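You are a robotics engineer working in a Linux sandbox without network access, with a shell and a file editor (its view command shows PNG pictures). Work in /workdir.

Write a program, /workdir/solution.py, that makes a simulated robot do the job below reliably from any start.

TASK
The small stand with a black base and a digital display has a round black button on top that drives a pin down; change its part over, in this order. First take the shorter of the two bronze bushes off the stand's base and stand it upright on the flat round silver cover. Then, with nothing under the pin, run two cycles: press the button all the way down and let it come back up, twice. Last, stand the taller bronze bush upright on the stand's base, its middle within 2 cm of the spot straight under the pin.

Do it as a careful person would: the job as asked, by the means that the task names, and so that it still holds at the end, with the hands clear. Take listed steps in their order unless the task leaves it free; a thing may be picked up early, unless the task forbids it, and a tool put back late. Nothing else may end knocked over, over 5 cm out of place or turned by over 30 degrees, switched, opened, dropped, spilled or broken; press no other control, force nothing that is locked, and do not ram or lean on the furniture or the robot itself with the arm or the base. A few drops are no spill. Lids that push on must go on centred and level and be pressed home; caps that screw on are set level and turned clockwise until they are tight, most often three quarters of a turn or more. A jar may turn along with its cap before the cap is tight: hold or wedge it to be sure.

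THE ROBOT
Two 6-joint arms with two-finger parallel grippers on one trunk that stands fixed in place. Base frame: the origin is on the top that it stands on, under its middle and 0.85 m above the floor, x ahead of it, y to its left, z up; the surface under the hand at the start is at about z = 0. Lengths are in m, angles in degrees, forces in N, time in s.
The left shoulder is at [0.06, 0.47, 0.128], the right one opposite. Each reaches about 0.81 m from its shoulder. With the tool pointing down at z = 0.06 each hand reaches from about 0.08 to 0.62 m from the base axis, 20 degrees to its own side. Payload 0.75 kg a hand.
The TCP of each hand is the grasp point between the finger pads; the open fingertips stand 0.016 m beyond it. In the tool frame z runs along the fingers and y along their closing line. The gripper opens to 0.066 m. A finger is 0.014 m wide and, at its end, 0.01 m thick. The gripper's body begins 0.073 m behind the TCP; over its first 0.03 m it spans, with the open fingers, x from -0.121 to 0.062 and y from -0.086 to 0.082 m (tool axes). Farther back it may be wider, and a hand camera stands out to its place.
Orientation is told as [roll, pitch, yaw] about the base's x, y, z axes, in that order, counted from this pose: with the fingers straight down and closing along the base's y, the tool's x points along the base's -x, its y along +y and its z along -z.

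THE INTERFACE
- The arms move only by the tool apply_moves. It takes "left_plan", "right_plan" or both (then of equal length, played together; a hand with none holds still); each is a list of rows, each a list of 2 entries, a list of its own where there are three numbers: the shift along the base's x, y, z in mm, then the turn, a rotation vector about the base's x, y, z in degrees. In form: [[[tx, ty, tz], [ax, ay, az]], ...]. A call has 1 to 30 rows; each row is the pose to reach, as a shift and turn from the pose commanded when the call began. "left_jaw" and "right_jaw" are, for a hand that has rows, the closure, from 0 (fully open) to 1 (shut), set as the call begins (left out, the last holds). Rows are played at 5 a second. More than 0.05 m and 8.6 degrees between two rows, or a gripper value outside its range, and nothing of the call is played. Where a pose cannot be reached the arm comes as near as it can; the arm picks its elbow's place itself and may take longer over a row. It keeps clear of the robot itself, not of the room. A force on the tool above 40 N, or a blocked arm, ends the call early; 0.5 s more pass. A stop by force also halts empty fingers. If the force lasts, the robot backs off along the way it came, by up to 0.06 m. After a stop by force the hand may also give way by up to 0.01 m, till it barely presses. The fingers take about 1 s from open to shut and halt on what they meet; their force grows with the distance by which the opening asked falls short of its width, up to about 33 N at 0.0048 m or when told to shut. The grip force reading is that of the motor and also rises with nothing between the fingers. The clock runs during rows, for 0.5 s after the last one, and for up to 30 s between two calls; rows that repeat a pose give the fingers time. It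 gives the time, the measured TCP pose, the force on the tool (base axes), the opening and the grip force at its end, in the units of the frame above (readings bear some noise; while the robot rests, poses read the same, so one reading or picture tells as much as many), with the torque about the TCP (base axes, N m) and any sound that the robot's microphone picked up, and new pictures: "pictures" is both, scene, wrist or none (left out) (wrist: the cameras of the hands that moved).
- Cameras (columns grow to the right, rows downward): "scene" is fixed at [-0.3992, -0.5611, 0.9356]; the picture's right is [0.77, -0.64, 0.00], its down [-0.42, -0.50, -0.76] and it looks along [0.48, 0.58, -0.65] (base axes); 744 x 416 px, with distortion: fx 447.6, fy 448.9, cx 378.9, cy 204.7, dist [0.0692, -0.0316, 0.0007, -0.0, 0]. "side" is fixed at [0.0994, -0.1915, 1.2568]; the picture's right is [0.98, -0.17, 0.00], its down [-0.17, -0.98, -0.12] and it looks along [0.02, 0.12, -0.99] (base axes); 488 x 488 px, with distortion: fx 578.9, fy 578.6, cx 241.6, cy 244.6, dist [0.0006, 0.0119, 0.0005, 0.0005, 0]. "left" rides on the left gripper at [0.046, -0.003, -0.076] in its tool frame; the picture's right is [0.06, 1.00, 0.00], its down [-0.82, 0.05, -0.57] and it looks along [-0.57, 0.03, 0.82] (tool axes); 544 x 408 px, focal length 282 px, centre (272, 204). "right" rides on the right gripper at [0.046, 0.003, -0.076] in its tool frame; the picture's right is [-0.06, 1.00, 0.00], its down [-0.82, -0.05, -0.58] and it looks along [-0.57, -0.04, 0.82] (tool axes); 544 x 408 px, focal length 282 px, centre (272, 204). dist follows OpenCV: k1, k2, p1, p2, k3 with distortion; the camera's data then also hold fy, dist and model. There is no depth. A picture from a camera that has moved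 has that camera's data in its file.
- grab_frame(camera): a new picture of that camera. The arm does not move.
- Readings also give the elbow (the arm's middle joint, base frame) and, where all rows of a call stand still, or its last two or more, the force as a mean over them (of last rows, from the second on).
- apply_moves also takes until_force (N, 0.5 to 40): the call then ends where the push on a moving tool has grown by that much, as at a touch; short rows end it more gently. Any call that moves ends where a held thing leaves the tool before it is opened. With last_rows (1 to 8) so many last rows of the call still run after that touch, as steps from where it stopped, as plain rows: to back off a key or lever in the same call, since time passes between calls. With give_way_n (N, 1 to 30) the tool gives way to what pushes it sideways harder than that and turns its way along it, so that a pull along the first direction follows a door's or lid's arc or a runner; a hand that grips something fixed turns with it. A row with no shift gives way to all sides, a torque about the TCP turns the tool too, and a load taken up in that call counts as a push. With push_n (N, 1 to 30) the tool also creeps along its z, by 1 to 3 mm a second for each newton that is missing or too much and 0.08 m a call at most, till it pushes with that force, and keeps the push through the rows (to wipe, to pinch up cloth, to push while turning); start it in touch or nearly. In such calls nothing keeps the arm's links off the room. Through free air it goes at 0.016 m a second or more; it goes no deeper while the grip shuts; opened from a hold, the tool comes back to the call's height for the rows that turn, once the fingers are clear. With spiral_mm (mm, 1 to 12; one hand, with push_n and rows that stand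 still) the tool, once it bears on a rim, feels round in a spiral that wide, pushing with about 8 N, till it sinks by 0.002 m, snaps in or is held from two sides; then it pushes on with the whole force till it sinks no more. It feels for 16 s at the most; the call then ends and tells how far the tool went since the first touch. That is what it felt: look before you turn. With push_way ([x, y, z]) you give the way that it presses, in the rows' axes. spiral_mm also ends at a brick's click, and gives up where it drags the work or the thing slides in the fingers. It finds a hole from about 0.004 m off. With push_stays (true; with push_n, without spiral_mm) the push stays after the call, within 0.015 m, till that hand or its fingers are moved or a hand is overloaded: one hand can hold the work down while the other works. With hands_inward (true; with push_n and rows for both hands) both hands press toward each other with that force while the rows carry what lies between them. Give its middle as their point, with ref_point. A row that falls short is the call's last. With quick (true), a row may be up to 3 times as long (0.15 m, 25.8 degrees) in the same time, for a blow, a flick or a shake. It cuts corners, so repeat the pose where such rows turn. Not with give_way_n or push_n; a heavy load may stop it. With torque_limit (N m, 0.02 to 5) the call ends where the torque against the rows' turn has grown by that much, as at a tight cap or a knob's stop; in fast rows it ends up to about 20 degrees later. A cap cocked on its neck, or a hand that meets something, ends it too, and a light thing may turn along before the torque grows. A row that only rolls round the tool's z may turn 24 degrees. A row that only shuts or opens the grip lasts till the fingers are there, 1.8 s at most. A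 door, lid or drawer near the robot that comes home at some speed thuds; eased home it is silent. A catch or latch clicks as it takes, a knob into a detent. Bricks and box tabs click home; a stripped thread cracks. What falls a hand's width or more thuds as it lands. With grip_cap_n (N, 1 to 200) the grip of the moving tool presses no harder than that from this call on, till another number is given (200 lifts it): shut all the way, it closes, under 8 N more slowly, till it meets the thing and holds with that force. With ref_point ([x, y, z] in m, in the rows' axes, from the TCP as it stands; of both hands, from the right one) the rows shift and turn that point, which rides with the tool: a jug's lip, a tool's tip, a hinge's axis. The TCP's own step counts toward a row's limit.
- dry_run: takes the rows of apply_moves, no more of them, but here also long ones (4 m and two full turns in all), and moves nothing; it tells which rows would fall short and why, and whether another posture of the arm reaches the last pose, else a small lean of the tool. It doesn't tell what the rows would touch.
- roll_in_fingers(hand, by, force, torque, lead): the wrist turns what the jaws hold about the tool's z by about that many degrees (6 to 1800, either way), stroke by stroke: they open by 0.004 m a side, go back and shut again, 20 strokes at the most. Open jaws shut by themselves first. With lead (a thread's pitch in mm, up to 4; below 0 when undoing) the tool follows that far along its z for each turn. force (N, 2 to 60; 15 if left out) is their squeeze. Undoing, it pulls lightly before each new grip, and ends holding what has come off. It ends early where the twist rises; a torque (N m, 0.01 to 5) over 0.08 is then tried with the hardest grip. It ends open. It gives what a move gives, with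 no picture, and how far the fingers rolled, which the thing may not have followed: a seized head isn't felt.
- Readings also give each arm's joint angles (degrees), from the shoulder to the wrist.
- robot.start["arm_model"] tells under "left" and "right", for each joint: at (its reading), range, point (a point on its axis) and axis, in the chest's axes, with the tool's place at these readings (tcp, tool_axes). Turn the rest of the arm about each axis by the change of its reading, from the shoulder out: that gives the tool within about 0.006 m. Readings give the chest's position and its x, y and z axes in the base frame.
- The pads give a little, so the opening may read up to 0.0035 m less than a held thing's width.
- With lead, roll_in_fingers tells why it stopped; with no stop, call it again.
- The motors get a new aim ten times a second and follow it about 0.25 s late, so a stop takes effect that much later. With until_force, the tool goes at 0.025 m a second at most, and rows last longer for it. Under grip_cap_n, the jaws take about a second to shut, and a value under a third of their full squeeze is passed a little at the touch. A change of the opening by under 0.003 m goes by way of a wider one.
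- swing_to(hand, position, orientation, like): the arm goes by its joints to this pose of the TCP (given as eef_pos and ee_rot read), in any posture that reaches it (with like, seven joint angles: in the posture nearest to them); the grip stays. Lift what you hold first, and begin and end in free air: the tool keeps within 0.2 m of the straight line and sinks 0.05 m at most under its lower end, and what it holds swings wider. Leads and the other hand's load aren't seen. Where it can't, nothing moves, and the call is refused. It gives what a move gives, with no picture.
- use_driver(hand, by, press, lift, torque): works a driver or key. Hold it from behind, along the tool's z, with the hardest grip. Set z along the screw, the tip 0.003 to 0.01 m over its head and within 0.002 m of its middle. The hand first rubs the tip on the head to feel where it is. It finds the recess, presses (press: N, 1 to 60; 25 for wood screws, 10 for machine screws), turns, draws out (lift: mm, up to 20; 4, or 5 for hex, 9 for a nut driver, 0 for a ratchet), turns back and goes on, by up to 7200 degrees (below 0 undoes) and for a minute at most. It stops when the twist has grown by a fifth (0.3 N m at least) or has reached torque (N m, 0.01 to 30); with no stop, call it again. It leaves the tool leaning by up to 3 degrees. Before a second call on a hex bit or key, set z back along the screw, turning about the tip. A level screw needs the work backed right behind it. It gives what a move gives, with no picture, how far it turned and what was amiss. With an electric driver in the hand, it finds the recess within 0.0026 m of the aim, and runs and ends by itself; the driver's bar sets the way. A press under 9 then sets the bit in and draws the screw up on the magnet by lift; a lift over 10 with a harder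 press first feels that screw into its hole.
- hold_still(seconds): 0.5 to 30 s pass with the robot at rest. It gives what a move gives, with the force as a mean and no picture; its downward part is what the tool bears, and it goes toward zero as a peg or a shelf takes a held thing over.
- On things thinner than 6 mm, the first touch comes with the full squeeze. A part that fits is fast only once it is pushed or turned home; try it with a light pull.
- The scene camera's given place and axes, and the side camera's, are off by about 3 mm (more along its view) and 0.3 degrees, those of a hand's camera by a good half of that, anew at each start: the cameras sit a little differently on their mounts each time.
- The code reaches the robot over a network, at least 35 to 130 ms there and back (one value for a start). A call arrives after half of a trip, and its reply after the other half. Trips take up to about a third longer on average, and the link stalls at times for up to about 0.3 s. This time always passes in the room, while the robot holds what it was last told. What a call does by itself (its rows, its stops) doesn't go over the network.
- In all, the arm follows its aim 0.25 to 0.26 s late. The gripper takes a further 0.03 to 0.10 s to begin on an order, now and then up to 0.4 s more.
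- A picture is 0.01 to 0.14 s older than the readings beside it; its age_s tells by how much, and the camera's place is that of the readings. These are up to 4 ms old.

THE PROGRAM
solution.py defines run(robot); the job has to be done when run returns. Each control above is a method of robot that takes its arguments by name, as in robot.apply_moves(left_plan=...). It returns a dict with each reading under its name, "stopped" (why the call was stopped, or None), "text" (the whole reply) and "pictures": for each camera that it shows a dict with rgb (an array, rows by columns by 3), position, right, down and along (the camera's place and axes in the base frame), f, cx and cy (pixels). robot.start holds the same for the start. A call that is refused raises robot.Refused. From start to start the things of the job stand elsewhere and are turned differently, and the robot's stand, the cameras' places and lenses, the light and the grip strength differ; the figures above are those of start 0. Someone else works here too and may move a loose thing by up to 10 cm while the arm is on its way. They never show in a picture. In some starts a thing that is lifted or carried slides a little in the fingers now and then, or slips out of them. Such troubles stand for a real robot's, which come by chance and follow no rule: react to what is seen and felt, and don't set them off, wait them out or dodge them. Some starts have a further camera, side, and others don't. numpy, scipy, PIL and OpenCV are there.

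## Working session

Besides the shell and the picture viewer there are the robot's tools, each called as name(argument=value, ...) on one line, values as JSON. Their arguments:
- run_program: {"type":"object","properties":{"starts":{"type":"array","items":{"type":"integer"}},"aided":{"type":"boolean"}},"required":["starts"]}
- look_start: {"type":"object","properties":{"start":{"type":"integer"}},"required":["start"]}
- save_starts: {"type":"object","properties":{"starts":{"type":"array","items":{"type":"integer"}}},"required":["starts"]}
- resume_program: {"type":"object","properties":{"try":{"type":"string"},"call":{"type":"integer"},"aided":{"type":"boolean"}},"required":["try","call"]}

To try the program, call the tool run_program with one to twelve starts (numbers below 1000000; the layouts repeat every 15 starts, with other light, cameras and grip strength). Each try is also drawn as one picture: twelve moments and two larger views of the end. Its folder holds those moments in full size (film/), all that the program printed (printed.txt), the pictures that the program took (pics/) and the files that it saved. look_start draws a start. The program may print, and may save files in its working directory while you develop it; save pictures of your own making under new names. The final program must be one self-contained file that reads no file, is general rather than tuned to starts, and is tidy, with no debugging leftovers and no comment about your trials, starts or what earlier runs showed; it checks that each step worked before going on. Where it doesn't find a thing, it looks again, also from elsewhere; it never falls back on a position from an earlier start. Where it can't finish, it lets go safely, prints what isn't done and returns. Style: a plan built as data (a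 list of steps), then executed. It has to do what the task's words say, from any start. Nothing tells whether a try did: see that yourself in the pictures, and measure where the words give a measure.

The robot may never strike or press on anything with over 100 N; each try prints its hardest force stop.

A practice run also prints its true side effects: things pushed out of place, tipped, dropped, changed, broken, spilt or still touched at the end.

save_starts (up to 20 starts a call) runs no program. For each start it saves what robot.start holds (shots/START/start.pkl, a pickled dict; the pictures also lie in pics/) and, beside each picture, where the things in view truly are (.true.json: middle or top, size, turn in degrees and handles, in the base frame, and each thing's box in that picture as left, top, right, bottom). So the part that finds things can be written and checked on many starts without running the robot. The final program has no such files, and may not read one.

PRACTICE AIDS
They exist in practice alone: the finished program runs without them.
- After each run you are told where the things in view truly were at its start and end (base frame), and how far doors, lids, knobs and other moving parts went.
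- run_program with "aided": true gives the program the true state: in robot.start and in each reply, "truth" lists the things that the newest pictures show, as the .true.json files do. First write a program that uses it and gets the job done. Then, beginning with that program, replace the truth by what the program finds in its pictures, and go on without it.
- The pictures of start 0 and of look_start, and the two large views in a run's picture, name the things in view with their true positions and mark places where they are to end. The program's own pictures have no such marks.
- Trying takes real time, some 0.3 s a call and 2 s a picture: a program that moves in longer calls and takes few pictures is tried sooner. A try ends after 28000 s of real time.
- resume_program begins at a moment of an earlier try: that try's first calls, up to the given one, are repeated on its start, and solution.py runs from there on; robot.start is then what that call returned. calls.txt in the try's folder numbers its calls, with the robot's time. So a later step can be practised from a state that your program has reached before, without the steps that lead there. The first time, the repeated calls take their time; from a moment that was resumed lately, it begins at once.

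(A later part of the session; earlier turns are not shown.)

```bash
cd /workdir; cat src/e_job.py
```

```text
# ----------------------------------------------------------------------- job

# How far from the middle of its goal a bush may stand: just after it is set down, and at the end.
TOLERANCE = {"cover": (0.04, 0.05), "stand": (0.012, 0.02)}
WORDS = {"stand": "stand", "cover": "cover", "short": "shorter bush", "tall": "taller bush"}
Load = namedtuple("Load", "name grip hold")


class Job:
    """The robot at work: looking, moving bushes and pressing the button."""

    def __init__(self, robot):
        self.robot, self.world = robot, World()
        self.arms = [Arm(robot, side) for side in ("right", "left")]
        self.cameras = {name: None for name in ("scene", "side") if name in robot.start["pictures"]}
        self.arm = None          # the one that is out of its rest
        self.load = None         # the bush that it holds
        self.aim = None          # the grasp or release under way
        self.failures = []       # those that went wrong
        self.goals = {}          # where the bushes taken up so far belong
        self.placed = set()      # those that the hand's camera saw standing there
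        self.display = None      # how the display reads with the button up
        self.presses = 0         # those that reached the button's stop

    # looking

    def picture(self, camera):
        return self.robot.grab_frame(camera=camera)["pictures"][camera]

    def fixed_view(self, camera):
        first = self.cameras[camera] is None
        if first:
            self.cameras[camera] = Estimate(FIXED_CAMERA_DOUBT)
        view = View(self.picture(camera), self.cameras[camera])
        for arm in self.arms:
            view.blot_out(*arm.spheres(arm.joints(), arm.read("opening")))
        if self.load:
            view.blot_out((self.arm.pose() @ self.load.hold)[None, :3, 3], [0.035])
        if first:
            mast = fit(view, MAST, pose(), EXACT, 1, count=300, blur=4)
            if mast.score > 0.45 and mast.seen > 0.5 and np.linalg.norm(mast.step) < 2.5:
                view.learn(mast)
        return view

    def hand_view(self):
        self.arm.drift()
        return View(self.picture(self.arm.side), self.arm.offsets, self.arm)

    def lookouts(self):
        """Views from elsewhere: the fixed ones with the arms out of the way, then the hands' own."""
        self.park()
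        yield [self.fixed_view(camera) for camera in self.cameras]
        for posture, arm in itertools.product(Arm.LOOKOUTS, self.arms):
            self.unpark(arm, 1)
            arm.swing(posture[None])
            view = self.hand_view()
            mast = fit(view, MAST, pose(), EXACT, 1)
            if mast.score > 0.6 and mast.seen > 0.5:
                view.learn(mast)
            yield [view]

    def survey(self, *needed, afresh=False):
        """Bring the places of all things up to date, and look from elsewhere for needed ones that are lost.

        Afresh, the same goes for those whose known place is merely hidden.
        """
        world, elsewhere = self.world, self.lookouts()
        unseen = [name for name in SHAPES if not (self.load and name == self.load.name)]
        views = [self.fixed_view(camera) for camera in self.cameras]
        while views:
            unseen = [name for name in unseen if not world.locate(name, views)]
            if "stand" in world.places and not world.neighbours:
                world.note_neighbours(views)
            sought = set(needed).intersection(unseen if afresh else world.lost)
            views = next(elsewhere, None) if sought and not self.load else None
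        missing = [WORDS[name] for name in needed if name in world.lost]
        if missing:
            raise Trouble("cannot see the " + " or the ".join(missing))

    def measure_load(self, view):
        """See how the bush lies in the fingers; returns how far it has slid since the last look."""
        name, _, hold = self.load
        found = fit(view, SHAPES[name], self.arm.pose() @ hold, [0.003, 0.003, 0.007, 3, 3, 0], count=600, blur=10)
        if found.score < 0.4:
            return 0.0
        place = (np.linalg.inv(self.arm.pose()) @ found.frame)[:3, 3]
        self.load = self.load._replace(hold=pose(place, hold[:3, :3]))
        return np.linalg.norm(place - hold[:3, 3])

    def sight(self, view, name, doubts):
        """Fit a thing near where it was, with ever more doubt about it and the hand till it shows clearly."""
        held = [SHAPES[self.load.name][0].solid.moved(self.arm.pose() @ self.load.hold)] if self.load else []
        place, blockers, sightings = self.world.places[name], self.world.solids([name]) + held, []

        def merit(sighting):
            return sighting.score * (sighting.seen > 0.25) - 0.05 * max(np.linalg.norm(sighting.step) - 2.5, 0)

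        for shift, looseness in doubts:
            doubt = level_doubt(shift, 2000 * min(shift, 0.015) * (tilt(place) > 45))
            sightings.append(fit(view, SHAPES[name], place, doubt, looseness, blockers, 1500, 10))
            if merit(sightings[-1]) > 0.78 or (name == "stand" and sightings[-1].seen < 0.3):
                break
        if name != "stand" and max(map(merit, sightings)) < 0.65:
            sightings += self.world.search(name, view, blockers)
        return max(enumerate(sightings), key=lambda entry: merit(entry[1]) - 0.04 * min(entry[0], 2))[1]

    def look(self, *names, arrived=False):
        """Measure the hand, its load and the named things by the hand's camera; returns the view.

        When the hand has just arrived, the stand, wherever it shows, tells most about it.
        """
        view = self.hand_view()
        if self.load:
            self.measure_load(view)
        if arrived or "stand" in names:
            stand = self.sight(view, "stand", [(0, 1), (0, 1.7), (0, 2.8)])
            if stand.score > 0.62 and stand.seen > 0.4:
                view.learn(stand)
            elif arrived and "stand" in names:
                raise Trouble("the stand is not where it was")
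        for name in names:
            if name not in (None, "stand"):
                doubts = [(0.008, 1), (0.015, 1.7), (0.04, 1)] if arrived else [(0.004, 1), (0.04, 1), (0.015, 1.7)]
                found = self.sight(view, name, doubts)
                if found.score > (0.7 if name == "cover" else 0.5) and found.seen > 0.25:
                    view.learn(found)
                    self.world.places[name] = found.frame
                elif name == "cover":        # it shows better from above
                    self.survey(name, afresh=True)
                else:
                    self.world.lost.add(name)
                    raise Trouble(f"the {WORDS[name]} is not where it was")
        return view

    # getting about

    def obstacles(self, *without):
        feet = [post(*arm.shoulder[:2], height, radius) for arm in self.arms
                for height, radius in (((0, 0.02), 0.11), ((0, 0.075), 0.065))]
        return [BENCH, *feet, *self.world.neighbours, *self.world.solids(without)]

    def load_spheres(self):
        return load_spheres(self.load.name, self.load.hold) if self.load else None

    def travel(self, lane):
        """Go to the first posture of a lane, if the robot can follow all of it; else return False."""
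        arm = self.arm
        if arm.ease(lane) > 0:
            for path in itertools.islice(routes(arm, arm.aimed, lane[0], self.obstacles(), self.load_spheres()), 4):
                if arm.may_follow(np.vstack([path, lane])):
                    arm.follow(path[1:])
                    arm.take_stock()
                    return True
        return False

    def approach(self, lane):
        """The same for a lane of waypoints."""
        return self.travel(self.arm.solve(densify(lane)))

    def park(self):
        """Take the working arm back to its rest, high over its own side of the bench."""
        arm = self.arm
        if arm:
            if not self.travel(arm.hub()[None]):
                raise Trouble(f"the {arm.side} arm finds no way back")
            arm.swing(Arm.REST)
            arm.parked, self.arm = True, None

    def unpark(self, planned, bend):
        arm = next(arm for arm in self.arms if arm.side == planned.side)
        if arm is not self.arm or arm.bend != bend:
            self.park()
            self.arm, arm.parked = arm, False
            arm.swing(Arm.REST)
            if bend < 0:
                arm.swing(Arm.READY)

    def recover(self):
        """After trouble: note a bush that has slipped out, and draw the hand into free air."""
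        arm = self.arm
        if self.aim is not None:
            self.failures.append(self.aim)
        self.aim = None
        if not arm:
            return
        arm.send([[[0, 0, 0], [0, 0, 0]]])
        if self.load and not arm.holds():
            self.world.places[self.load.name] = self.world.rested(self.load.name, arm.pose()[:3, 3])
            self.world.lost.add(self.load.name)
            self.load = None
        if not self.load:
            arm.set_jaws(max(arm.read("opening"), PINCH.opening))
        arm.offsets.loosen(Arm.DRIFT)
        start, solids, load = arm.way(), self.obstacles(), self.load_spheres()
        ends = [withdrawn(start, 0.09)] + [shifted(start, np.copysign(back, start[4]), up)
                                           for back in (0.06, 0.09, 0.03, 0) for up in (0.04, 0.02, 0.07, 0.005)]
        rooms = [sum(clearance(arm, [start + share * (end - start), end], solids, load) for share in (0.2, 0.5, 1))
                 for end in ends]
        if clearance(arm, [start], solids, load) < 0.8:
            arm.go(ends[int(np.argmax(rooms))], step=0.01)

    # moving a bush

    def targets(self, name, goal):
        """Poses in which a bush would stand on its goal, the middle first."""
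        if goal is None or goal in self.world.lost:
            return []
        offsets = [np.zeros(3), *(0.025 * turn(2, np.arange(0, 360, 60))[..., 0] if goal == "cover" else [])]
        return [self.world.rested(name, self.world.places[goal][:3, 3] + offset) for offset in offsets]

    def stopovers(self, name, origin, targets):
        """Poses on the bench or the stand's base where a bush may wait for a new grip, the nearest first."""
        stand = self.world.places["stand"]
        grid = np.mgrid[0.04:stand[0, 3] - 0.09:0.04, -0.36:0.37:0.04, 0.03:0.04].reshape(3, -1).T
        free = np.min([solid.distance(grid) for solid in self.obstacles(name)[1:]], 0) > 0.045
        points = [*grid[free], *carry(stand, np.array([(-0.04, -0.05, 0), (-0.04, 0, 0), (-0.04, 0.05, 0)]))]
        frames = [self.world.rested(name, point) for point in points]
        return sorted(frames, key=lambda frame: sum(apart(frame, end) for end in [origin, *targets[:1]]))[:32]

    def legs(self, name, goal):
        """Ways to bring a bush to its goal, or nearer to it."""
        arms = [arm.imagined(bend) for bend in (-1, 1) for arm in sorted(self.arms, key=lambda arm: arm.parked)]
        grips = [Grip(arm, name, style, lean) for style in (FIRM, PINCH) for lean in style.leans for arm in arms]
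        start, targets = None if self.load else self.world.places[name], self.targets(name, goal)
        stopovers = self.stopovers(name, self.arm.pose() if self.load else start, targets)
        planner = Planner(self.obstacles(name), self.failures)
        return planner.legs([self.load.grip] if self.load else grips, start, targets, grips, stopovers)

    def fetch(self, name, goal):
        """Go to a bush with a grip that will serve to bring it on, and pick it up."""
        for _, grip, pick, put, _ in itertools.islice(self.legs(name, goal), 24):
            ends = grip.arm.solve([grip.loaded_lane(way)[0] for way in (pick, put)])
            onward = routes(grip.arm, *ends, self.obstacles(name), load_spheres(name, grip.hold()))
            if next(onward, None) is not None:
                self.unpark(grip.arm, grip.arm.bend)
                self.arm.set_jaws(OPEN)
                if self.approach(grip.open_lane(pick)):
                    return self.pick(grip._replace(arm=self.arm), pick)
        raise Trouble(f"there is no way to take the {WORDS[name]}")

    def pick(self, grip, way):
        (arm, name, style, _), world = grip, self.world
        planned_room = grip.room(way, self.obstacles(name))

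        def aim(arrived=False):
            self.look(name, arrived=arrived)
            self.aim = None
            fresh = min(grip.ways(world.places[name]), key=lambda other: abs(wrap(other[3] - way[3])))
            if abs(fresh[4] - way[4]) > 1 or np.linalg.norm(fresh[:3] - way[:3]) > 0.035:
                raise Trouble(f"the {WORDS[name]} lies otherwise than planned")
            if grip.room(fresh, self.obstacles(name)) < min(0.3, planned_room - 0.12):
                raise Trouble(f"there is no room to take the {WORDS[name]} this way")
            self.aim = fresh
            return fresh

        near = grip.open_lane(aim(arrived=True))[1]
        arm.set_jaws(style.opening)
        arm.go(near, step=0.008)
        arm.creep(withdrawn(aim(), 0.01))
        self.placed.discard(name)
        for may_regrip in (style is FIRM, style is FIRM, False):
            arm.creep(aim())
            arm.set_jaws(0)
            if not arm.holds():
                raise Trouble(f"the fingers did not close on the {WORDS[name]}")
            self.load, place = Load(name, grip, grip.hold()), world.places.pop(name)
            arm.go(grip.loaded_lane(self.aim)[2], step=0.004)
            if self.measure_load(self.hand_view()) < 0.007 or not may_regrip:
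                break
            print(f"the {WORDS[name]} slid in the fingers; gripping it anew")
            self.set_down(place, *self.aim[3:])
        arm.go(*grip.loaded_lane(self.aim)[1::-1], step=0.012)
        self.aim = None

    def set_down(self, target, heading, lean):
        """Lower the held bush from just above its target until it stands, and let go."""
        name, grip, hold = self.load
        if abs(self.arm.lower(holding_way(target, hold, heading, lean), 0.0035)) > 0.014:
            raise Trouble(f"the {WORDS[name]} did not come to rest where it should")
        self.world.places[name] = target
        self.load = None
        self.arm.set_jaws(grip.style.opening)

    def deliver(self, goal):
        """Carry the held bush to its goal, or to a stopover, and stand it there."""
        name, grip, hold = self.load
        for leg in itertools.islice(self.legs(name, goal), 24):
            if self.approach(grip.loaded_lane(holding_way(leg.target, hold, *leg.put[3:]))):
                final = any(np.allclose(leg.target, target) for target in self.targets(name, goal))
                return self.put(goal if final else None, leg.target, leg.put)
        raise Trouble(f"there is no way to set the {WORDS[name]} down")

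    def put(self, goal, target, way):
        arm, world, (name, grip, _) = self.arm, self.world, self.load
        self.aim, planned = way, world.places.get(goal)
        for stage in (1, 2):
            self.look(goal, arrived=stage == 1)
            if goal and apart(world.places[goal], planned) > 0.03:
                raise Trouble(f"the {goal} has moved")
            spot = world.rested(name, target[:3, 3] + (world.places[goal] - planned)[:3, 3]) if goal else target
            arm.go(grip.loaded_lane(holding_way(spot, self.load.hold, *way[3:]))[stage], step=0.008)
        self.look()
        self.set_down(spot, *way[3:])
        arm.go(*grip.open_lane(np.r_[arm.way()[:3], way[3:]])[1::-1], step=0.012)
        arm.set_jaws(OPEN)
        self.aim = None
        self.look(name, goal, arrived=True)
        if goal:
            if not self.stands_on(name, goal, TOLERANCE[goal][0]):
                raise Trouble(f"the {WORDS[name]} does not stand where it should")
            self.placed.add(name)

    def stands_on(self, name, goal, tolerance):
        place = self.world.places[name]
        return tilt(place) < 10 and apart(place, self.world.places[goal]) <= tolerance

    def move(self, name, goal):
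        """One stage of standing a bush on its goal; returns whether it now stands there."""
        self.goals[name] = goal
        if self.load:
            self.survey()
            self.deliver(goal)
        else:
            self.survey(*SHAPES if not self.world.places else (name, goal))
            self.fetch(name, goal)
        return name in self.placed

    def in_order(self):
        """Whether the bushes placed so far are still there; if not, work on the first that isn't."""
        if not self.load:
            self.survey(*SHAPES)
            self.placed = {name for name in self.placed
                           if self.stands_on(name, self.goals[name], TOLERANCE[self.goals[name]][1])}
        astray = [self.load.name] if self.load else [name for name in self.goals if name not in self.placed]
        if astray:
            self.move(astray[0], self.goals[astray[0]])
        return not astray

    # pressing the button

    def read_display(self):
        """The display's face, as the hand's camera sees it from in front of the stand."""
        view = self.look("stand", arrived=True)
        grid = np.mgrid[0:1, -0.85:0.85:48j, -0.75:0.75:16j].reshape(3, -1).T * DISPLAY.half
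        face = view.sample(view.pixels(carry(self.world.places["stand"] @ DISPLAY.frame, grid))[None], LIGHT)
        return cv2.GaussianBlur(face.reshape(48, 16), (0, 0), 0.8).ravel()

    def face_button(self):
        """Bring a hand in front of the button; returns its heading."""
        stand, solids, options = self.world.places["stand"], self.obstacles("pin", "button"), []
        for arm, heading in itertools.product([arm.imagined(-1) for arm in self.arms], range(-40, 41, 10)):
            room = clearance(arm, press_lane(stand, heading), solids)
            if room > 0.3:
                options.append((room - abs(heading) / 200 - 0.3 * arm.parked, arm, heading))
        for _, arm, heading in sorted(options, key=lambda option: -option[0])[:6]:
            self.unpark(arm, -1)
            self.arm.set_jaws(OPEN)
            if self.approach(press_lane(stand, heading)):
                return heading
        raise Trouble("there is no way to the button")

    def press(self, lane):
        """From in front of the button, press it down to its stop and come back."""
        arm, (away, behind, above, pressed) = self.arm, lane
        arm.set_jaws(0)
        arm.go(behind, above, step=0.012)
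        arm.creep(above)
        try:
            stop = arm.lower(pressed, 0.006)
            if abs(stop) > 0.009:
                raise Trouble(f"the finger came to rest {stop:+.3f} m from the button's stop")
            self.presses += 1
        finally:
            arm.go(above, step=0.012)
            arm.go(behind, away)
        arm.set_jaws(OPEN)

    def cycle(self, number):
        """With nothing under the pin, press the button and see that it comes back up."""
        if not self.in_order():
            return False
        stand = self.world.places["stand"]
        for name in BUSH_HEIGHT:
            if apart(self.world.places[name], stand) < 0.055:
                raise Trouble(f"the {WORDS[name]} is under the pin")
        lane = press_lane(stand, self.face_button())
        if self.presses < number:
            self.display = self.read_display()
            self.press(lane)
        for _ in range(3):
            if np.corrcoef(self.display, self.read_display())[0, 1] > 0.75:
                return True
            self.robot.hold_still(seconds=1.5)
        raise Trouble("the display does not show that the button came back up")

    # ending

    def finish(self):
        """With the hands clear, see that both bushes stand where they belong."""
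        if len(self.placed) == len(self.goals):
            self.park()
        return self.in_order() and not self.arm

    def let_go(self):
        """Stand a held bush on the bench and take the arm away."""
        if self.load:
            self.deliver(None)
        self.park()
        return True

    def attempt(self, action, *arguments, troubles=8):
        """Repeat an action until it tells that it is done, recovering from trouble on the way."""
        for _ in range(4 * troubles):
            try:
                if action(self, *arguments):
                    return True
            except (Trouble, self.robot.Refused) as trouble:
                print("Trouble:", trouble)
                troubles -= 1
                try:
                    self.recover()
                except (Trouble, self.robot.Refused) as trouble:
                    print("Trouble:", trouble)
                if not troubles:
                    break
        return False


Step = namedtuple("Step", "words action arguments")
PLAN = [
    Step("stand the shorter bush on the cover", Job.move, ("short", "cover")),
    Step("run the first cycle", Job.cycle, (1,)),
    Step("run the second cycle", Job.cycle, (2,)),
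    Step("stand the taller bush under the pin", Job.move, ("tall", "stand")),
    Step("clear the hands and check both bushes", Job.finish, ()),
]


def run(robot):
    job = Job(robot)
    for index, step in enumerate(PLAN):
        if not job.attempt(step.action, *step.arguments):
            job.attempt(Job.let_go, troubles=3)
            print("Not done:", "; ".join(step.words for step in PLAN[index:]))
            return
        print("Done:", step.words)
```

```bash
cd /workdir; cat src/c_vision.py; cat dev/z_drop.py dev/z_log.py dev/t_mc.py dev/mk.py dev/sub.py build.sh
```

```text
# -------------------------------------------------------------------- vision

def ramp(values, low, high):
    return np.clip((values - low) / (high - low), 0, 1)


def tones(rgb):
    """Maps of how light, dark, bronze, silver and green each pixel is; a clear edge steps by 1."""
    rgb = cv2.GaussianBlur(rgb.astype(np.float32), (0, 0), 0.7)
    light = rgb.mean(2)
    tint = -np.diff(np.log(rgb + 8), axis=2)                  # red over green, green over blue
    pale = (light >= np.percentile(light[light < 245], 75)) & (light < 245)
    red, yellow = np.moveaxis(tint - np.median(tint[pale], 0), 2, 0)
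    hue = red / np.maximum(yellow, 0.05)
    bronze = ramp(yellow, 0.15, 0.6) * ramp(hue, 0.16, 0.27) * ramp(hue, 1.3, 0.9)
    # Close it across the glare of a rim, and give it back the pixel that blur takes off its edge.
    bronze = cv2.erode(cv2.dilate(bronze, np.ones((7, 7))), np.ones((5, 5)))
    silver = np.clip(cv2.GaussianBlur(red - yellow, (0, 0), 1), -0.1, 0.12) * ramp(light, 40, 80)
    green = ramp(-red, 0.15, 0.7) * ramp(yellow, 0, 0.15)
    return np.float32([light / 40, -light / 40, bronze / 0.45, silver / 0.022, green / 0.45])


class View:
    """A picture, its camera, and the pixels that the arms leave free.

    The camera is that of the arm given as its carrier, and then its errors are the offsets of that
    arm's joints; or it is a fixed one, and they are its own shift and turn.
    """

    def __init__(self, picture, errors, carrier=None):
        axes = np.transpose([picture[name] for name in ("right", "down", "along")])
        self.given, self.errors, self.carrier = pose(picture["position"], axes), errors, carrier
        self.frame = self.camera(errors.value)
        self.focal = np.float32([picture["f"], picture.get("fy", picture["f"])])
        self.centre = np.float32([picture["cx"], picture["cy"]])
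        self.distortion = np.float32(picture.get("dist", np.zeros(5)))
        self.tones = tones(picture["rgb"])
        self.free = np.ones(self.tones.shape[1:], np.uint8)
        if carrier:
            for finger in finger_corners(carrier.read("opening")):
                corners = np.int32(self.pixels(carry(carrier.pose(), finger)))
                cv2.fillConvexPoly(self.free, cv2.convexHull(corners), 0)

    def camera(self, errors):
        """The camera's true frame, given its errors."""
        if self.carrier:
            return self.carrier.pose(errors) @ np.linalg.inv(self.carrier.read_pose()) @ self.given
        return self.given @ nudge(errors)

    def learn(self, sighting):
        self.errors.learn(sighting.step, sighting.narrowing)
        self.frame = self.camera(self.errors.value)

    def blot_out(self, centres, radii):
        depths = (centres - self.frame[:3, 3]) @ self.frame[:3, 2]
        for pixel, radius, depth in zip(self.pixels(centres), radii, depths):
            if depth > 0.1 and np.abs(pixel).max() < 2000:
                size = int(self.focal[0] * (radius + 0.006) / depth)
                cv2.circle(self.free, (int(pixel[0]), int(pixel[1])), size, 0, -1)

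    def project(self, local):
        """The pixels of points that are given in the camera's frame."""
        depth = np.maximum(local[..., 2], 1e-3)
        x, y = local[..., 0] / depth, local[..., 1] / depth
        k1, k2, _, _, k3 = self.distortion
        square = np.minimum(x * x + y * y, 1.3)
        swell = 1 + square * (k1 + square * (k2 + square * k3))
        return np.stack([x * swell, y * swell], -1) * self.focal + self.centre

    def pixels(self, points, camera=None):
        return self.project(carry(np.linalg.inv(self.frame if camera is None else camera), points))

    def bronze_rays(self):
        """The directions in which the camera sees patches of bronze."""
        mask = (self.tones[BRONZE] > 1) * self.free
        _, _, stats, centres = cv2.connectedComponentsWithStats(mask)
        rays = []
        for centre in centres[1:][stats[1:, cv2.CC_STAT_AREA] >= 15]:
            flat = cv2.undistortPoints((centre - self.centre)[None, None] / self.focal, np.eye(3), self.distortion)
            rays.append(self.frame[:3, :3] @ np.r_[flat.ravel(), 1])
        return rays

    def shows(self, pixels):
        height, width = self.free.shape
        x, y = np.moveaxis(np.int32(np.clip(pixels, 0, 9999)), -1, 0)
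        inside = (x > 1) & (x < width - 2) & (y > 1) & (y < height - 2)
        return inside & (self.free[y * inside, x * inside] > 0)

    def sample(self, pixels, tone):
        height, width = self.free.shape
        x, y = np.moveaxis(np.float32(pixels), -1, 0)
        return cv2.remap(self.tones.reshape(-1, width), np.clip(x, 0, width - 1),
                         np.clip(y, 0, height - 1) + tone * height, cv2.INTER_LINEAR)

    def outline(self, parts, frame, blockers, camera, spacing):
        """A thing's outline: points in its frame, outward directions in the picture, tones, weights.

        Also the weight that the outline would have with nothing in the way.
        """
        eye, solids = camera[:3, 3], [part.solid.moved(frame) for part in parts]
        found = [np.zeros((0, 11))]
        for part, solid in zip(parts, solids):
            edge_on = not solid.half.all() and abs(unit(solid.local(eye))[2]) < 0.15
            if part.weight and not edge_on:
                step = spacing * np.linalg.norm(solid.frame[:3, 3] - eye) / self.focal[0]
                points, along, out = solid.silhouette(eye, min(step, 0.4 * max(solid.half), 0.012))
                rows = np.c_[points, along, out, np.tile([part.tone, part.weight], (len(points), 1))]
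                for other in solids:
                    if other is not solid:
                        rows = rows[~other.hides(eye, rows[:, :3])]
                found.append(rows)
        rows = np.vstack(found)
        whole = rows[:, -1].sum()
        for other in blockers:
            rows = rows[~other.hides(eye, rows[:, :3])]
        points, along, out, tone, weight = np.hsplit(rows, [3, 6, 9, 10])
        pixels, ahead, beside = (self.pixels(points + 1e-4 * way, camera) for way in (0, along, out))
        across = unit(ahead - pixels)[:, ::-1] * [1, -1]
        across *= np.sign((across * (beside - pixels)).sum(1, keepdims=True))
        points = carry(np.linalg.inv(frame), points)
        return *map(np.float32, (points, across, tone[:, 0], weight[:, 0])), whole


# score: how clearly the outline shows, up to 1; seen: the share of it that is in sight;
# frame: the thing's pose; step, narrowing: what that tells about the errors of the view
Sighting = namedtuple("Sighting", "score seen frame step narrowing")
EDGE_ERROR = 0.6     # pixels


def fit(view, parts, frame, doubt, looseness=0.0, blockers=(), count=1500, blur=8):
    """Fit a thing's pose, and the errors of the view, to the edges in that view.

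    The doubt tells how far the thing may be shifted and turned, the looseness by how many times
    their own doubt the errors may change. Random poses are scored, and the best of them bred
    again against ever sharper edges.
    """
    free, random = np.r_[doubt, [looseness] * 6] > 0, np.random.default_rng(0)

    def poses(states):
        things = nudge(states[:, :6] * doubt)
        things = pose(frame[:3, 3] + things[:, :3, 3], things[:, :3, :3] @ frame[:3, :3])
        steps = looseness * states[:None if looseness else 1, 6:]
        return things, view.camera(view.errors.value + steps @ view.errors.root.T)

    def judge(states, gap):
        """For each state the contrast along the outline, the weight in sight, and where the edges lie."""
        things, cameras = poses(states)
        points, outward, tone, weight, whole = view.outline(parts, things[0], blockers, cameras[0], max(5, 1.5 * gap))
        if not len(points):
            return np.zeros(len(states)), np.zeros(len(states)), np.zeros((len(states), 0)), 1
        pixels = view.project(carry(np.float32(np.linalg.inv(cameras) @ things), points))
        weight = weight * view.shows(pixels)
        contrast = view.sample(pixels - gap * outward, tone) - view.sample(pixels + gap * outward, tone)
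        edges = (pixels * outward).sum(2)[:, weight[0] > 0]
        return (weight * np.tanh(contrast)).sum(1), weight.sum(1), edges, whole

    def stiffness(state, gap):
        """The mean square of the pixels by which the edges move as the state changes."""
        edges = judge(state + np.vstack([np.zeros(12), 0.01 * np.eye(12)]), gap)[2]
        slopes = (edges[1:] - edges[0]) / 0.01
        return slopes @ slopes.T / (edges.shape[1] + 1)

    states = np.vstack([np.zeros(12), random.normal(size=(4 * count, 12)) * free])
    for gap in np.geomspace(blur, 1.2, 7):
        total, seen, _, _ = judge(states, gap)
        merit = total / (np.percentile(seen, 75) + 2) - 0.004 * (states ** 2).sum(1)
        best = states[np.argsort(-merit)[:int(count * gap / blur / 10)]]
        spread = np.linalg.inv(stiffness(best[0], gap) / (0.35 * gap) ** 2 + 60 / gap * np.eye(12))
        noise = random.multivariate_normal(np.zeros(12), spread, count) * free
        states = np.vstack([best, best[np.arange(count) % len(best)] + noise])
    state = np.median(best, 0)
    (total,), (seen,), _, whole = judge(state[None], 2.0)
    # In directions that the edges tell little about, keep to what was known before.
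    remaining = np.linalg.inv(np.eye(12) + stiffness(state, 2.0) / EDGE_ERROR ** 2)
    state = state - remaining @ state
    narrowing = looseness * np.linalg.cholesky(remaining[6:, 6:]) if looseness else np.eye(6)
    return Sighting(total / (seen + 2), seen / whole, poses(state[None])[0][0], looseness * state[6:], narrowing)

# ---- development harness: let a bush fall on the way, to try the recovery
def _layout(robot):
    t = _S["truth"]; key = np.r_[t["cover"][:2], t["tall"][:2]]
    return int(np.argmin([np.abs(key - k).sum() for k in _KEYS]))
_follow = Arm.follow
def _follow2(self, path):
    job, d = _S.get("job"), _S.get("drop")
    if d and job.load and job.load.name == d[0] and len(path) > 10 and job.aim is None:
        _S["drop"] = None
        _follow(self, path[:max(int(len(path) * d[1]), 1)]); self.take_stock()
        if d[2]:
            w = self.way(); w[4] -= d[2]; w[2] += .005; self.go(w)
        print("let fall at", self.pose()[:3, 3].round(3))
        self.set_jaws(OPEN); self.go(shifted(self.way(), 0, 0.05)); self.set_jaws(0)
        raise Trouble("harness: dropped")
    _follow(self, path)
Arm.follow = _follow2
def _run(robot):
    job = _S["job"] = Job(robot); d = _S["drop"] = _DROPS[_layout(robot)]
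    if _SCENE: job.cameras.pop("side")
    for step in [PLAN[0], PLAN[3], PLAN[4]] if d[0] == "tall" else [PLAN[0]]:
        print(step.words, job.attempt(step.action, *step.arguments))
    job.attempt(Job.let_go)


# ---- development logging (not part of the final program)
import pickle as _pk, time as _tm, traceback as _tb
np.set_printoptions(suppress=True, linewidth=200, precision=3)
_L, _T, _S = [], open("log.txt", "w"), dict(pic=None, truth={}, job=None, n=0)
def _w(*a): print(*a, file=_T, flush=True)
def _step(E): return np.r_[E[:3, 3] * 1000, Rotation.from_matrix(E[:3, :3]).as_rotvec(degrees=True)].round(1)
def _see(r):
    for t in r.get("truth", []) or []:
        n = t["name"]
        if n == "bronze bush": _S["truth"]["tall" if max(t["size"]) > .045 else "short"] = np.array(t["centre"])
        if n == "bearing cover": _S["truth"]["cover"] = np.r_[t["centre"][:2], 0]
        if n == "gauge table": _S["truth"]["stand"] = np.r_[t["top"][:2], 0]
def _picture(self, camera):
    r = self.robot.grab_frame(camera=camera); _see(r); _S["n"] += 1
    _S["pic"] = r["pictures"][camera]
    _L.append(dict(n=_S["n"], cam=camera, pic=_S["pic"], truth=dict(_S["truth"]), places=dict(self.world.places), fits=[],
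                   reads=[{k: v for k, v in a.reading.items() if k not in ("pictures", "text", "truth", "arm_model")} for a in self.arms],
                   offsets=[a.offsets.value for a in self.arms], load=self.load and (self.load.name, self.load.hold)))
    _w("pic", _S["n"], camera, "t=%.1f" % r.get("time_s", -1))
    return _S["pic"]
Job.picture = _picture
_fit = fit
def fit(view, parts, frame, doubt, looseness=0.0, blockers=(), count=1500, blur=8):
    f = _fit(view, parts, frame, doubt, looseness, blockers, count, blur)
    name = next((k for k, v in SHAPES.items() if v is parts), parts[0].name)
    tr = _S["truth"].get(name)
    if view.carrier or f.score > .3:
        _w("   fit %-6s %s sc %.2f seen %.2f" % (name, "W" if view.carrier else "F", f.score, f.seen), "at", f.frame[:3, 3], "d", ((f.frame - frame)[:3, 3] * 1000).round(1),
           "tilt %.0f" % tilt(f.frame), *(("step %.1f" % np.linalg.norm(f.step),) if looseness else ()), *(("ERR", ((f.frame[:3, 3] - tr) * 1000).round(1)) if tr is not None else ()))
    e = next((e for e in _L[::-1] if e["n"] == view._n), _L[-1])
    e["fits"].append(dict(name=name, frame0=frame, doubt=doubt, looseness=looseness, blockers=[tuple(b) for b in blockers], count=count, blur=blur, view=view.frame,
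                               value=view.errors.value, root=view.errors.root, carrier=view.carrier and view.carrier.side, fit=tuple(f)))
    return f
_vinit = View.__init__
def _vi(self, *a, **k):
    _vinit(self, *a, **k); self._n = _S["n"]
View.__init__ = _vi
class _Robot:
    def __init__(self, r): self._r = r
    def __getattr__(self, n): return getattr(self._r, n)
    def dry_run(self, **k):
        try: r = self._r.dry_run(**k)
        except self._r.Refused as e:
            _w(" dry REFUSED", str(e)[:300]); raise
        if "short" in r["text"]: _w(" dry", r["text"][:400].replace("\n", " "))
        return r
    def swing_to(self, **k):
        try: return self._r.swing_to(**k)
        except self._r.Refused as e:
            _w(" swing REFUSED", str(e)[:300]); raise
    def apply_moves(self, **k):
        r = self._r.apply_moves(**k)
        if r["stopped"]: _w(" STOPPED", r["stopped"], r["text"][:300].replace("\n", " "))
        return r
def _wrap(cls, name, before=None, after=None):
    old = getattr(cls, name)
    def new(self, *a, **k):
        if before: _w(before(self, *a, **k))
        r = old(self, *a, **k)
        if after: _w(after(self, r, *a, **k))
        return r
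    setattr(cls, name, new)
_wrap(Arm, "go", after=lambda s, r, *a, **k: " go %s %s miss %s F %s t=%.1f" % (s.side[0], a[-1], (r * 1000).round(1), s.read("ft_force"), s.reading["time_s"]))
_wrap(Arm, "swing", after=lambda s, r, *a: " swing %s %s" % (s.side[0], s.joints()))
_wrap(Arm, "set_jaws", after=lambda s, r, *a: " grip %s %s -> %s" % (s.side[0], a[0], s.read("opening")))
_wrap(Arm, "lower", after=lambda s, r, *a: " lower -> %.1f" % (r * 1000))
_wrap(Job, "travel", after=lambda s, r, *a: " travel %s %s F %s t=%.1f" % (r, s.arm.joints(), s.arm.read("ft_force"), s.arm.reading["time_s"]))
_wrap(Arm, "may_follow", after=lambda s, r, *a: " may_go %s" % r)
_wrap(Job, "look", before=lambda s, *a, **k: "LOOK %s %s" % (a, k), after=lambda s, r, *a, **k: "   offsets %s" % s.arm.offsets.value.round(1))
_wrap(Job, "survey", before=lambda s, *a, **k: "SURVEY", after=lambda s, r, *a, **k: "   places %s lost %s" % ({k: v[:3, 3] for k, v in s.world.places.items()}, s.world.lost))
_wrap(Job, "pick", before=lambda s, g, w: "PICK %s %s%s r%.2f %s" % (g.name, g.arm.side, "*" * (g.style is PINCH), g.room(w, s.obstacles(g.name)), w))
_wrap(Job, "put", before=lambda s, g, t, w: "PUT %s %s" % (g, w))
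_wrap(Job, "press", before=lambda s, l: "PRESS %s" % l[-1])
_wrap(Job, "recover", before=lambda s: "RECOVER " + _tb.format_exc().strip().splitlines()[-1])
_wrap(Job, "measure_load", after=lambda s, r, v: "   hold %s slid %.1f tilt %.1f" % ((s.load.hold[:3, 3] * 1000).round(1), r * 1000, tilt(s.arm.pose() @ s.load.hold)))
_wrap(Job, "read_display", after=lambda s, r: "   display %.2f" % (np.corrcoef(r, s.display)[0, 1] if s.display is not None else 9))
_run = run
def run(robot):
    _see(robot.start)
    try: _run(_Robot(robot))
    finally: _pk.dump(dict(log=_L, start={k: v for k, v in robot.start.items() if k != "pictures"}), open("log.pkl", "wb"))
exec(open('dev/t_sim.py').read().replace("if __name__=='__main__' and len(sys.argv)>1:","if 0:"))
import io,contextlib
what=sys.argv[1]; lying=len(sys.argv)>3
for seed in eval(sys.argv[2]):
    rng=np.random.default_rng(seed); s=seed%15; j=make(s); W=j.world
    if what=='tall': W.places['short']=W.rested('short',W.places['cover'][:3,3]); j.placed={'short'}; j.goals={'short':'cover'}
    P=W.places[what]; R=.07 if what=='cover' else .0195 if not lying else .03
    while True:
        a=rng.uniform(0,6.283); p=P[:3,3]+rng.uniform(.05 if not lying else 0,.1)*np.r_[np.cos(a),np.sin(a),0]
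        ringp=p+(R+.003)*turn(2,np.arange(0,360,20))[...,0]; ringp[:,2]=W.support(p)+.005
        if all(W.support(q)==W.support(P[:3,3]) or what=='cover' for q in ringp) and min(x.distance(ringp).min() for x in j.obstacles(what)[1:])>.001 and p[0]-R>-.08 and min(x.distance(p) for x in j.obstacles(what)[1:])>0: break
    W.places[what]=pose(p) if not lying else W.rested(what,p,rng.uniform(0,180))
    LOG.clear(); ROOM.clear(); t=time.process_time(); step=PLAN[3 if what=='tall' else 0]; buf=io.StringIO()
    with contextlib.redirect_stdout(buf): ok=j.attempt(step.action,*step.arguments,troubles=2)
    d=p-W.places['stand'][:3,3]*(what=='short')
    print(seed,s,'OK' if ok else 'FAIL','%.0fs'%(time.process_time()-t),(d[:2]*1000).round(),'min %.2f'%min(ROOM,default=0),'|',' '.join(l.replace('PICK','').replace(what+' ','').replace('lean','').replace('PUT ','>').replace('0.','.') for l in LOG if l[:2]=='PI' or l[:8]=='PUT None'),buf.getvalue().split('\n')[0],flush=True)
import sys,subprocess; sys.path.insert(0,'dev')
from geo import load
subprocess.run('./build.sh log',shell=True)
keys=[[*load(s)[1]['bearing cover']['centre'][:2],*load(s)[1]['tall']['centre'][:2]] for s in range(15)]
open('solution.py','a').write('\n_KEYS=%r\n'%[[float(x) for x in k] for k in keys]+'\n'.join(sys.argv[2:])+'\n'+''.join(open('dev/%s.py'%n).read() for n in sys.argv[1].split(',') if n))
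subprocess.run('python3 -m py_compile solution.py',shell=True)
def sub(path, pairs):
    s=open(path).read()
    for a,b in pairs:
        if isinstance(a,tuple):
            i=s.index(a[0]); j=s.index(a[1],i); s=s[:i]+b+s[j:]
        else:
            assert s.count(a)>=1,(path,a); s=s.replace(a,b)
    open(path,'w').write(s)
#!/bin/sh
cd /workdir; cat src/a_geometry.py src/b_arm.py src/c_vision.py src/c_world.py src/d_planner.py src/e_job.py > solution.py
[ "$1" = log ] && cat dev/z_log.py >> solution.py
python3 -m py_compile solution.py && wc -l solution.py
```

```bash
cd /workdir; ls runs | tail -20; ls runs/021_start1; cat shots/1/pics/*side*.true.json | head -80; cat dev/t_sim.py
```

```text
016_start9
017_start15
017_start16
017_start18
017_start19
017_start20
017_start22
018_start0
018_start11
018_start3
018_start5
019_start0
020_start13
020_start14
020_start6
020_start9
021_start1
021_start2
021_start4
021_start7
calls.txt
film
film.png
log.pkl
log.txt
pics
printed.txt
solution.py
{"time_s": 0.0, "things": [{"name": "bronze bush", "centre": [0.33, -0.284, 0.061], "size": [0.04, 0.038, 0.032], "yaw": -90.0, "tilt": 0, "foot_top_z": [0.045, 0.077], "box": [127, 274, 150, 297]}, {"name": "bearing cover", "centre": [0.152, -0.283, 0.006], "size": [0.14, 0.14, 0.012], "yaw": -146.0, "tilt": 0, "foot_top_z": [0.0, 0.012], "box": [195, 251, 265, 316]}, {"name": "gauge plunger", "centre": [0.333, -0.284, 0.203], "handles": [[0.333, -0.284, 0.308]], "moves": "slides", "axis": [0.0, 0.0, -1.0], "now": -0.0, "shut_open": [0.0, 0.07], "box": [107, 211, 145, 283]}, {"name": "bronze bush", "centre": [0.135, -0.099, 0.025], "size": [0.04, 0.038, 0.05], "yaw": -42.0, "tilt": 0, "foot_top_z": [0.0, 0.05], "box": [244, 351, 266, 379]}, {"name": "gauge table", "top": [0.333, -0.284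, 0.045], "size": [0.06, 0.06], "yaw": 180.0}, {"name": "metal ring", "centre": [0.39, 0.55, 0.135], "size": [0.292, 0.292, 0.15], "yaw": -86.0, "tilt": 0, "foot_top_z": [0.06, 0.21]}, {"name": "twenty-sixth bench conveyor roller", "centre": [0.39, 0.461, 0.044], "moves": "turns", "axis": [1.0, 0.0, 0.0], "pivot": [0.39, 0.461, 0.044], "now": 0.0, "shut_open": [0.0, 360.0]}, {"name": "twenty-fifth bench conveyor roller", "centre": [0.39, 0.507, 0.044], "moves": "turns", "axis": [1.0, 0.0, 0.0], "pivot": [0.39, 0.507, 0.044], "now": 0.0, "shut_open": [0.0, 360.0]}, {"name": "twenty-seventh bench conveyor roller", "centre": [0.39, 0.415, 0.044], "moves": "turns", "axis": [1.0, 0.0, 0.0], "pivot": [0.39, 0.415, 0.044], "now": 0.0, "shut_open": [0.0, 360.0]}, {"name": "twenty-fourth bench conveyor roller", "centre": [0.39, 0.553, 0.044], "moves": "turns", "axis": [1.0, 0.0, 0.0], "pivot": [0.39, 0.553, 0.044], "now": 0.0, "shut_open": [0.0, 360.0]}, {"name": "twenty-eighth bench conveyor roller", "centre": [0.39, 0.37, 0.044], "moves": "turns", "axis": [1.0, 0.0, 0.0], "pivot": [0.39, 0.37, 0.044], "now": 0.0, "shut_open": [0.0, 360.0]}, {"name": "metal ring", "centre": [0.39, 0.225, 0.135], "size": [0.292, 0.292, 0.15], "yaw": -100.0, "tilt": 0, "foot_top_z": [0.06, 0.21], "box": [59, 469, 182, 492]}, {"name": "twenty-third bench conveyor roller", "centre": [0.39, 0.598, 0.044], "moves": "turns", "axis": [1.0, 0.0, 0.0], "pivot": [0.39, 0.598, 0.044], "now": 0.0, "shut_open": [0.0, 360.0]}, {"name": "twenty-ninth bench conveyor roller", "centre": [0.39, 0.324, 0.044], "moves": "turns", "axis": [1.0, 0.0, 0.0], "pivot": [0.39, 0.324, 0.044], "now": -0.0, "shut_open": [0.0, 360.0]}, {"name": "height gauge", "centre": [0.38, -0.284, 0.143], "size": [0.16, 0.23, 0.285], "yaw":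 -90.0, "tilt": 0, "foot_top_z": [0.0, 0.285], "box": [32, 224, 179, 347]}, {"name": "twenty-second bench conveyor roller", "centre": [0.39, 0.644, 0.044], "moves": "turns", "axis": [1.0, 0.0, 0.0], "pivot": [0.39, 0.644, 0.044], "now": 0.0, "shut_open": [0.0, 360.0]}]}# offline kinematic run of the whole plan with true places
exec(open('dev/vis.py').read())
ring=[.325,.225,.325,.325,.425,.325,.425,.475,.425,.225,.375,.325,.425,.325,.225]
class Refused(Exception): pass
def setread(a,q,opening=None):
    r=dict(a.reading); P=a.forward(q)[2]
    r[a.side+'_joint angles']=np.insert(q*a.mirror,2,0); r[a.side+'_eef_pos']=P[:3,3]
    r[a.side+'_ee_rot']=Rotation.from_matrix(P[:3,:3]@a.FINGERS_DOWN).as_euler('xyz',degrees=True)
    if opening is not None: r[a.side+'_opening']=opening
    r['stopped']=None; a.reading=r
LOG=[]
def send(a,rows,**o):
    op=None
    if a.side+'_jaw' in o: op=max(OPEN*(1-o[a.side+'_jaw']),.039)
    setread(a,a.aimed,op)
Arm.send=send
def swing(a,ps):
    q=ps[0]*a.mirror*1.; setread(a,q); a.bend=int(np.sign(q[4])); a.aimed=q; LOG.append('swing %s%+d'%(a.side[0],a.bend))
Arm.swing=swing
Arm.lower=lambda a,way,f:(a.go(way),0)[1]
Job.survey=lambda j,*n,**k:None
Job.look=lambda j,*a,**k:None
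Job.measure_load=lambda j,v:0
Job.picture=lambda j,c:None
Job.read_display=lambda j:np.arange(5.)
Job.hand_view=lambda j:None
def wrapf(name,f):
    old=getattr(Job,name)
    def g(j,*a): LOG.append(f(j,*a)); return old(j,*a)
    setattr(Job,name,g)
ROOM=[]
def _r(x): ROOM.append(float(x)); return x
wrapf('pick',lambda j,g,w:'PICK%s %s %s lean%d h%d r%.2f'%('*'*(g.style is PINCH),g.name,g.arm.side[0],w[4],w[3],_r(g.room(w,j.obstacles(g.name)))))
wrapf('put',lambda j,g,t,w:'PUT %s %s h%d r%.2f'%(g,t[:2,3].round(2) if g!='stand' else '',w[3],_r(j.load.grip.room(w,j.obstacles()))))
wrapf('press',lambda j,l:'PRESS %s h%d'%(j.arm.side[0],l[0][3]))
def make(s,move=None):
    st,T=load(s)
    rb=types.SimpleNamespace(start=st,Refused=Refused,dry_run=lambda **k:{'text':''},hold_still=lambda **k:0)
    j=Job(rb); W=j.world; W.lost=set()
    W.places['stand']=pose([*T['gauge table']['top'][:2],0]); W.places['cover']=pose([*T['bearing cover']['centre'][:2],0])
    for n in('short','tall'): W.places[n]=pose(T[n]['centre'])
    x,y=W.places['stand'][:2,3]; edge=max(ring[s%15]-.238-.036,y+.078)
    W.neighbours=[g.moved(pose((.208,ring[s%15]-.238,0))) for g in GEAR]+[box((x - 0.15, 1), (-1, y - 0.2), (0, 0.062))]
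    return j
def play(j):
    LOG.clear(); ROOM.clear(); t=time.process_time(); ok=True
    for step in PLAN:
        if not j.attempt(step.action,*step.arguments,troubles=2): ok=False; break
    return ok,time.process_time()-t
if __name__=='__main__' and len(sys.argv)>1:
  for s in eval(sys.argv[1]):
    ok,t=play(make(s)); print(s,ok,'%.1fs'%t,' | '.join(l for l in LOG if l[:2] not in('sw','PR')),flush=True)
```

```bash
cd /workdir; ls runs/021_start1/pics | head -5; ls runs/021_start1/pics | tail -8; ls runs/021_start1/film; cat runs/021_start1/printed.txt; grep -n -E "PICK|PUT|RECOVER|STOPPED|slid" runs/021_start1/log.txt | cut -c1-200 | head -60
```

```text
000_left.json
000_left.png
000_right.json
000_right.png
000_scene.json
314_scene.json
314_scene.png
315_side.json
315_side.png
316_scene.json
316_scene.png
317_side.json
317_side.png
00_0s.png
01_46s.png
02_81s.png
03_118s.png
04_181s.png
05_267s.png
06_395s.png
07_455s.png
08_468s.png
09_482s.png
10_495s.png
11_521s.png
Trouble: the right hand was stopped in row 1 (right hand): the held thing left the tool; the commanded pose is now the measured one
Trouble: there is no way to take the shorter bush
Trouble: there is no way to take the shorter bush
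Trouble: there is no way to take the shorter bush
Trouble: there is no way to take the shorter bush
Trouble: there is no way to take the shorter bush
Trouble: there is no way to take the shorter bush
Trouble: there is no way to take the shorter bush
stand the shorter bush on the cover False
let fall at [ 0.129 -0.208  0.085]
Trouble: harness: dropped
Trouble: the taller bush lies otherwise than planned
the taller bush slid in the fingers; gripping it anew
stand the taller bush under the pin True
Trouble: there is no way to take the shorter bush
Trouble: there is no way to take the shorter bush
Trouble: there is no way to take the shorter bush
Trouble: there is no way to take the shorter bush
Trouble: there is no way to take the shorter bush
Trouble: there is no way to take the shorter bush
Trouble: there is no way to take the shorter bush
Trouble: there is no way to take the shorter bush
clear the hands and check both bushes False
30:PICK short right r0.79 [ 0.329 -0.283  0.066  0.    63.   ]
56:   hold [4.6 0.3 1.8] slid 0.6 tilt 0.5
78: STOPPED stopped in row 1 (right hand): the held thing left the tool; the commanded pose is now the measured one time_s: 46.3 left_eef_pos: [0.3002, 0.47, 0.3261] left_ee_rot: [0.1, 0.5, 0.1] left_
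79:RECOVER <run_path>.Trouble: the right hand was stopped in row 1 (right hand): the held thing left the tool; the commanded pose is now the measured one
119:RECOVER <run_path>.Trouble: there is no way to take the shorter bush
132:RECOVER <run_path>.Trouble: there is no way to take the shorter bush
145:RECOVER <run_path>.Trouble: there is no way to take the shorter bush
158:RECOVER <run_path>.Trouble: there is no way to take the shorter bush
171:RECOVER <run_path>.Trouble: there is no way to take the shorter bush
184:RECOVER <run_path>.Trouble: there is no way to take the shorter bush
197:RECOVER <run_path>.Trouble: there is no way to take the shorter bush
213:PICK tall right r1.00 [ 0.136 -0.098  0.031 30.    63.   ]
239:   hold [4.3 0.1 1.7] slid 1.5 tilt 0.8
255:RECOVER <run_path>.Trouble: harness: dropped
298:PICK tall right r0.55 [  0.123  -0.163   0.019 -70.131 -35.   ]
328:   hold [6.7 0.1 6.4] slid 3.5 tilt 89.1
341:PUT None [  0.292  -0.284   0.076 -50.     55.   ]
345:   hold [6.5 0.  7.4] slid 1.1 tilt 0.6
352:   hold [6.2 0.2 7.4] slid 0.4 tilt 0.4
358:   hold [ 6.8 -0.5  6.7] slid 1.2 tilt 0.3
392:PICK tall right r1.00 [  0.293  -0.285   0.076 -10.     63.   ]
405:RECOVER <run_path>.Trouble: the taller bush lies otherwise than planned
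425:PICK tall right r0.59 [  0.386  -0.263   0.076 -80.     55.   ]
454:   hold [12.6  0.2  8.2] slid 9.1 tilt 0.2
469:   hold [5.1 0.1 3.6] slid 0.3 tilt 1.2
482:PUT None [  0.292  -0.234   0.076 -40.     55.   ]
486:   hold [ 5.4 -0.1  4. ] slid 0.5 tilt 0.1
495:   hold [ 5.4 -0.2  4.2] slid 0.2 tilt 0.3
501:   hold [ 5.6 -0.3  4.1] slid 0.2 tilt 0.1
535:PICK tall right r1.00 [ 0.293 -0.236  0.076  0.    63.   ]
564:   hold [5.  0.4 2.9] slid 0.6 tilt 0.3
578:PUT stand [ 0.332 -0.284  0.076  0.    63.   ]
582:   hold [ 4.8 -0.3  2.9] slid 0.8 tilt 0.5
589:   hold [ 5.  -0.1  2.6] slid 0.4 tilt 0.7
596:   hold [5.  0.4 2.3] slid 0.6 tilt 0.8
633:RECOVER <run_path>.Trouble: there is no way to take the shorter bush
657:RECOVER <run_path>.Trouble: there is no way to take the shorter bush
681:RECOVER <run_path>.Trouble: there is no way to take the shorter bush
705:RECOVER <run_path>.Trouble: there is no way to take the shorter bush
729:RECOVER <run_path>.Trouble: there is no way to take the shorter bush
753:RECOVER <run_path>.Trouble: there is no way to take the shorter bush
777:RECOVER <run_path>.Trouble: there is no way to take the shorter bush
801:RECOVER <run_path>.Trouble: there is no way to take the shorter bush
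```

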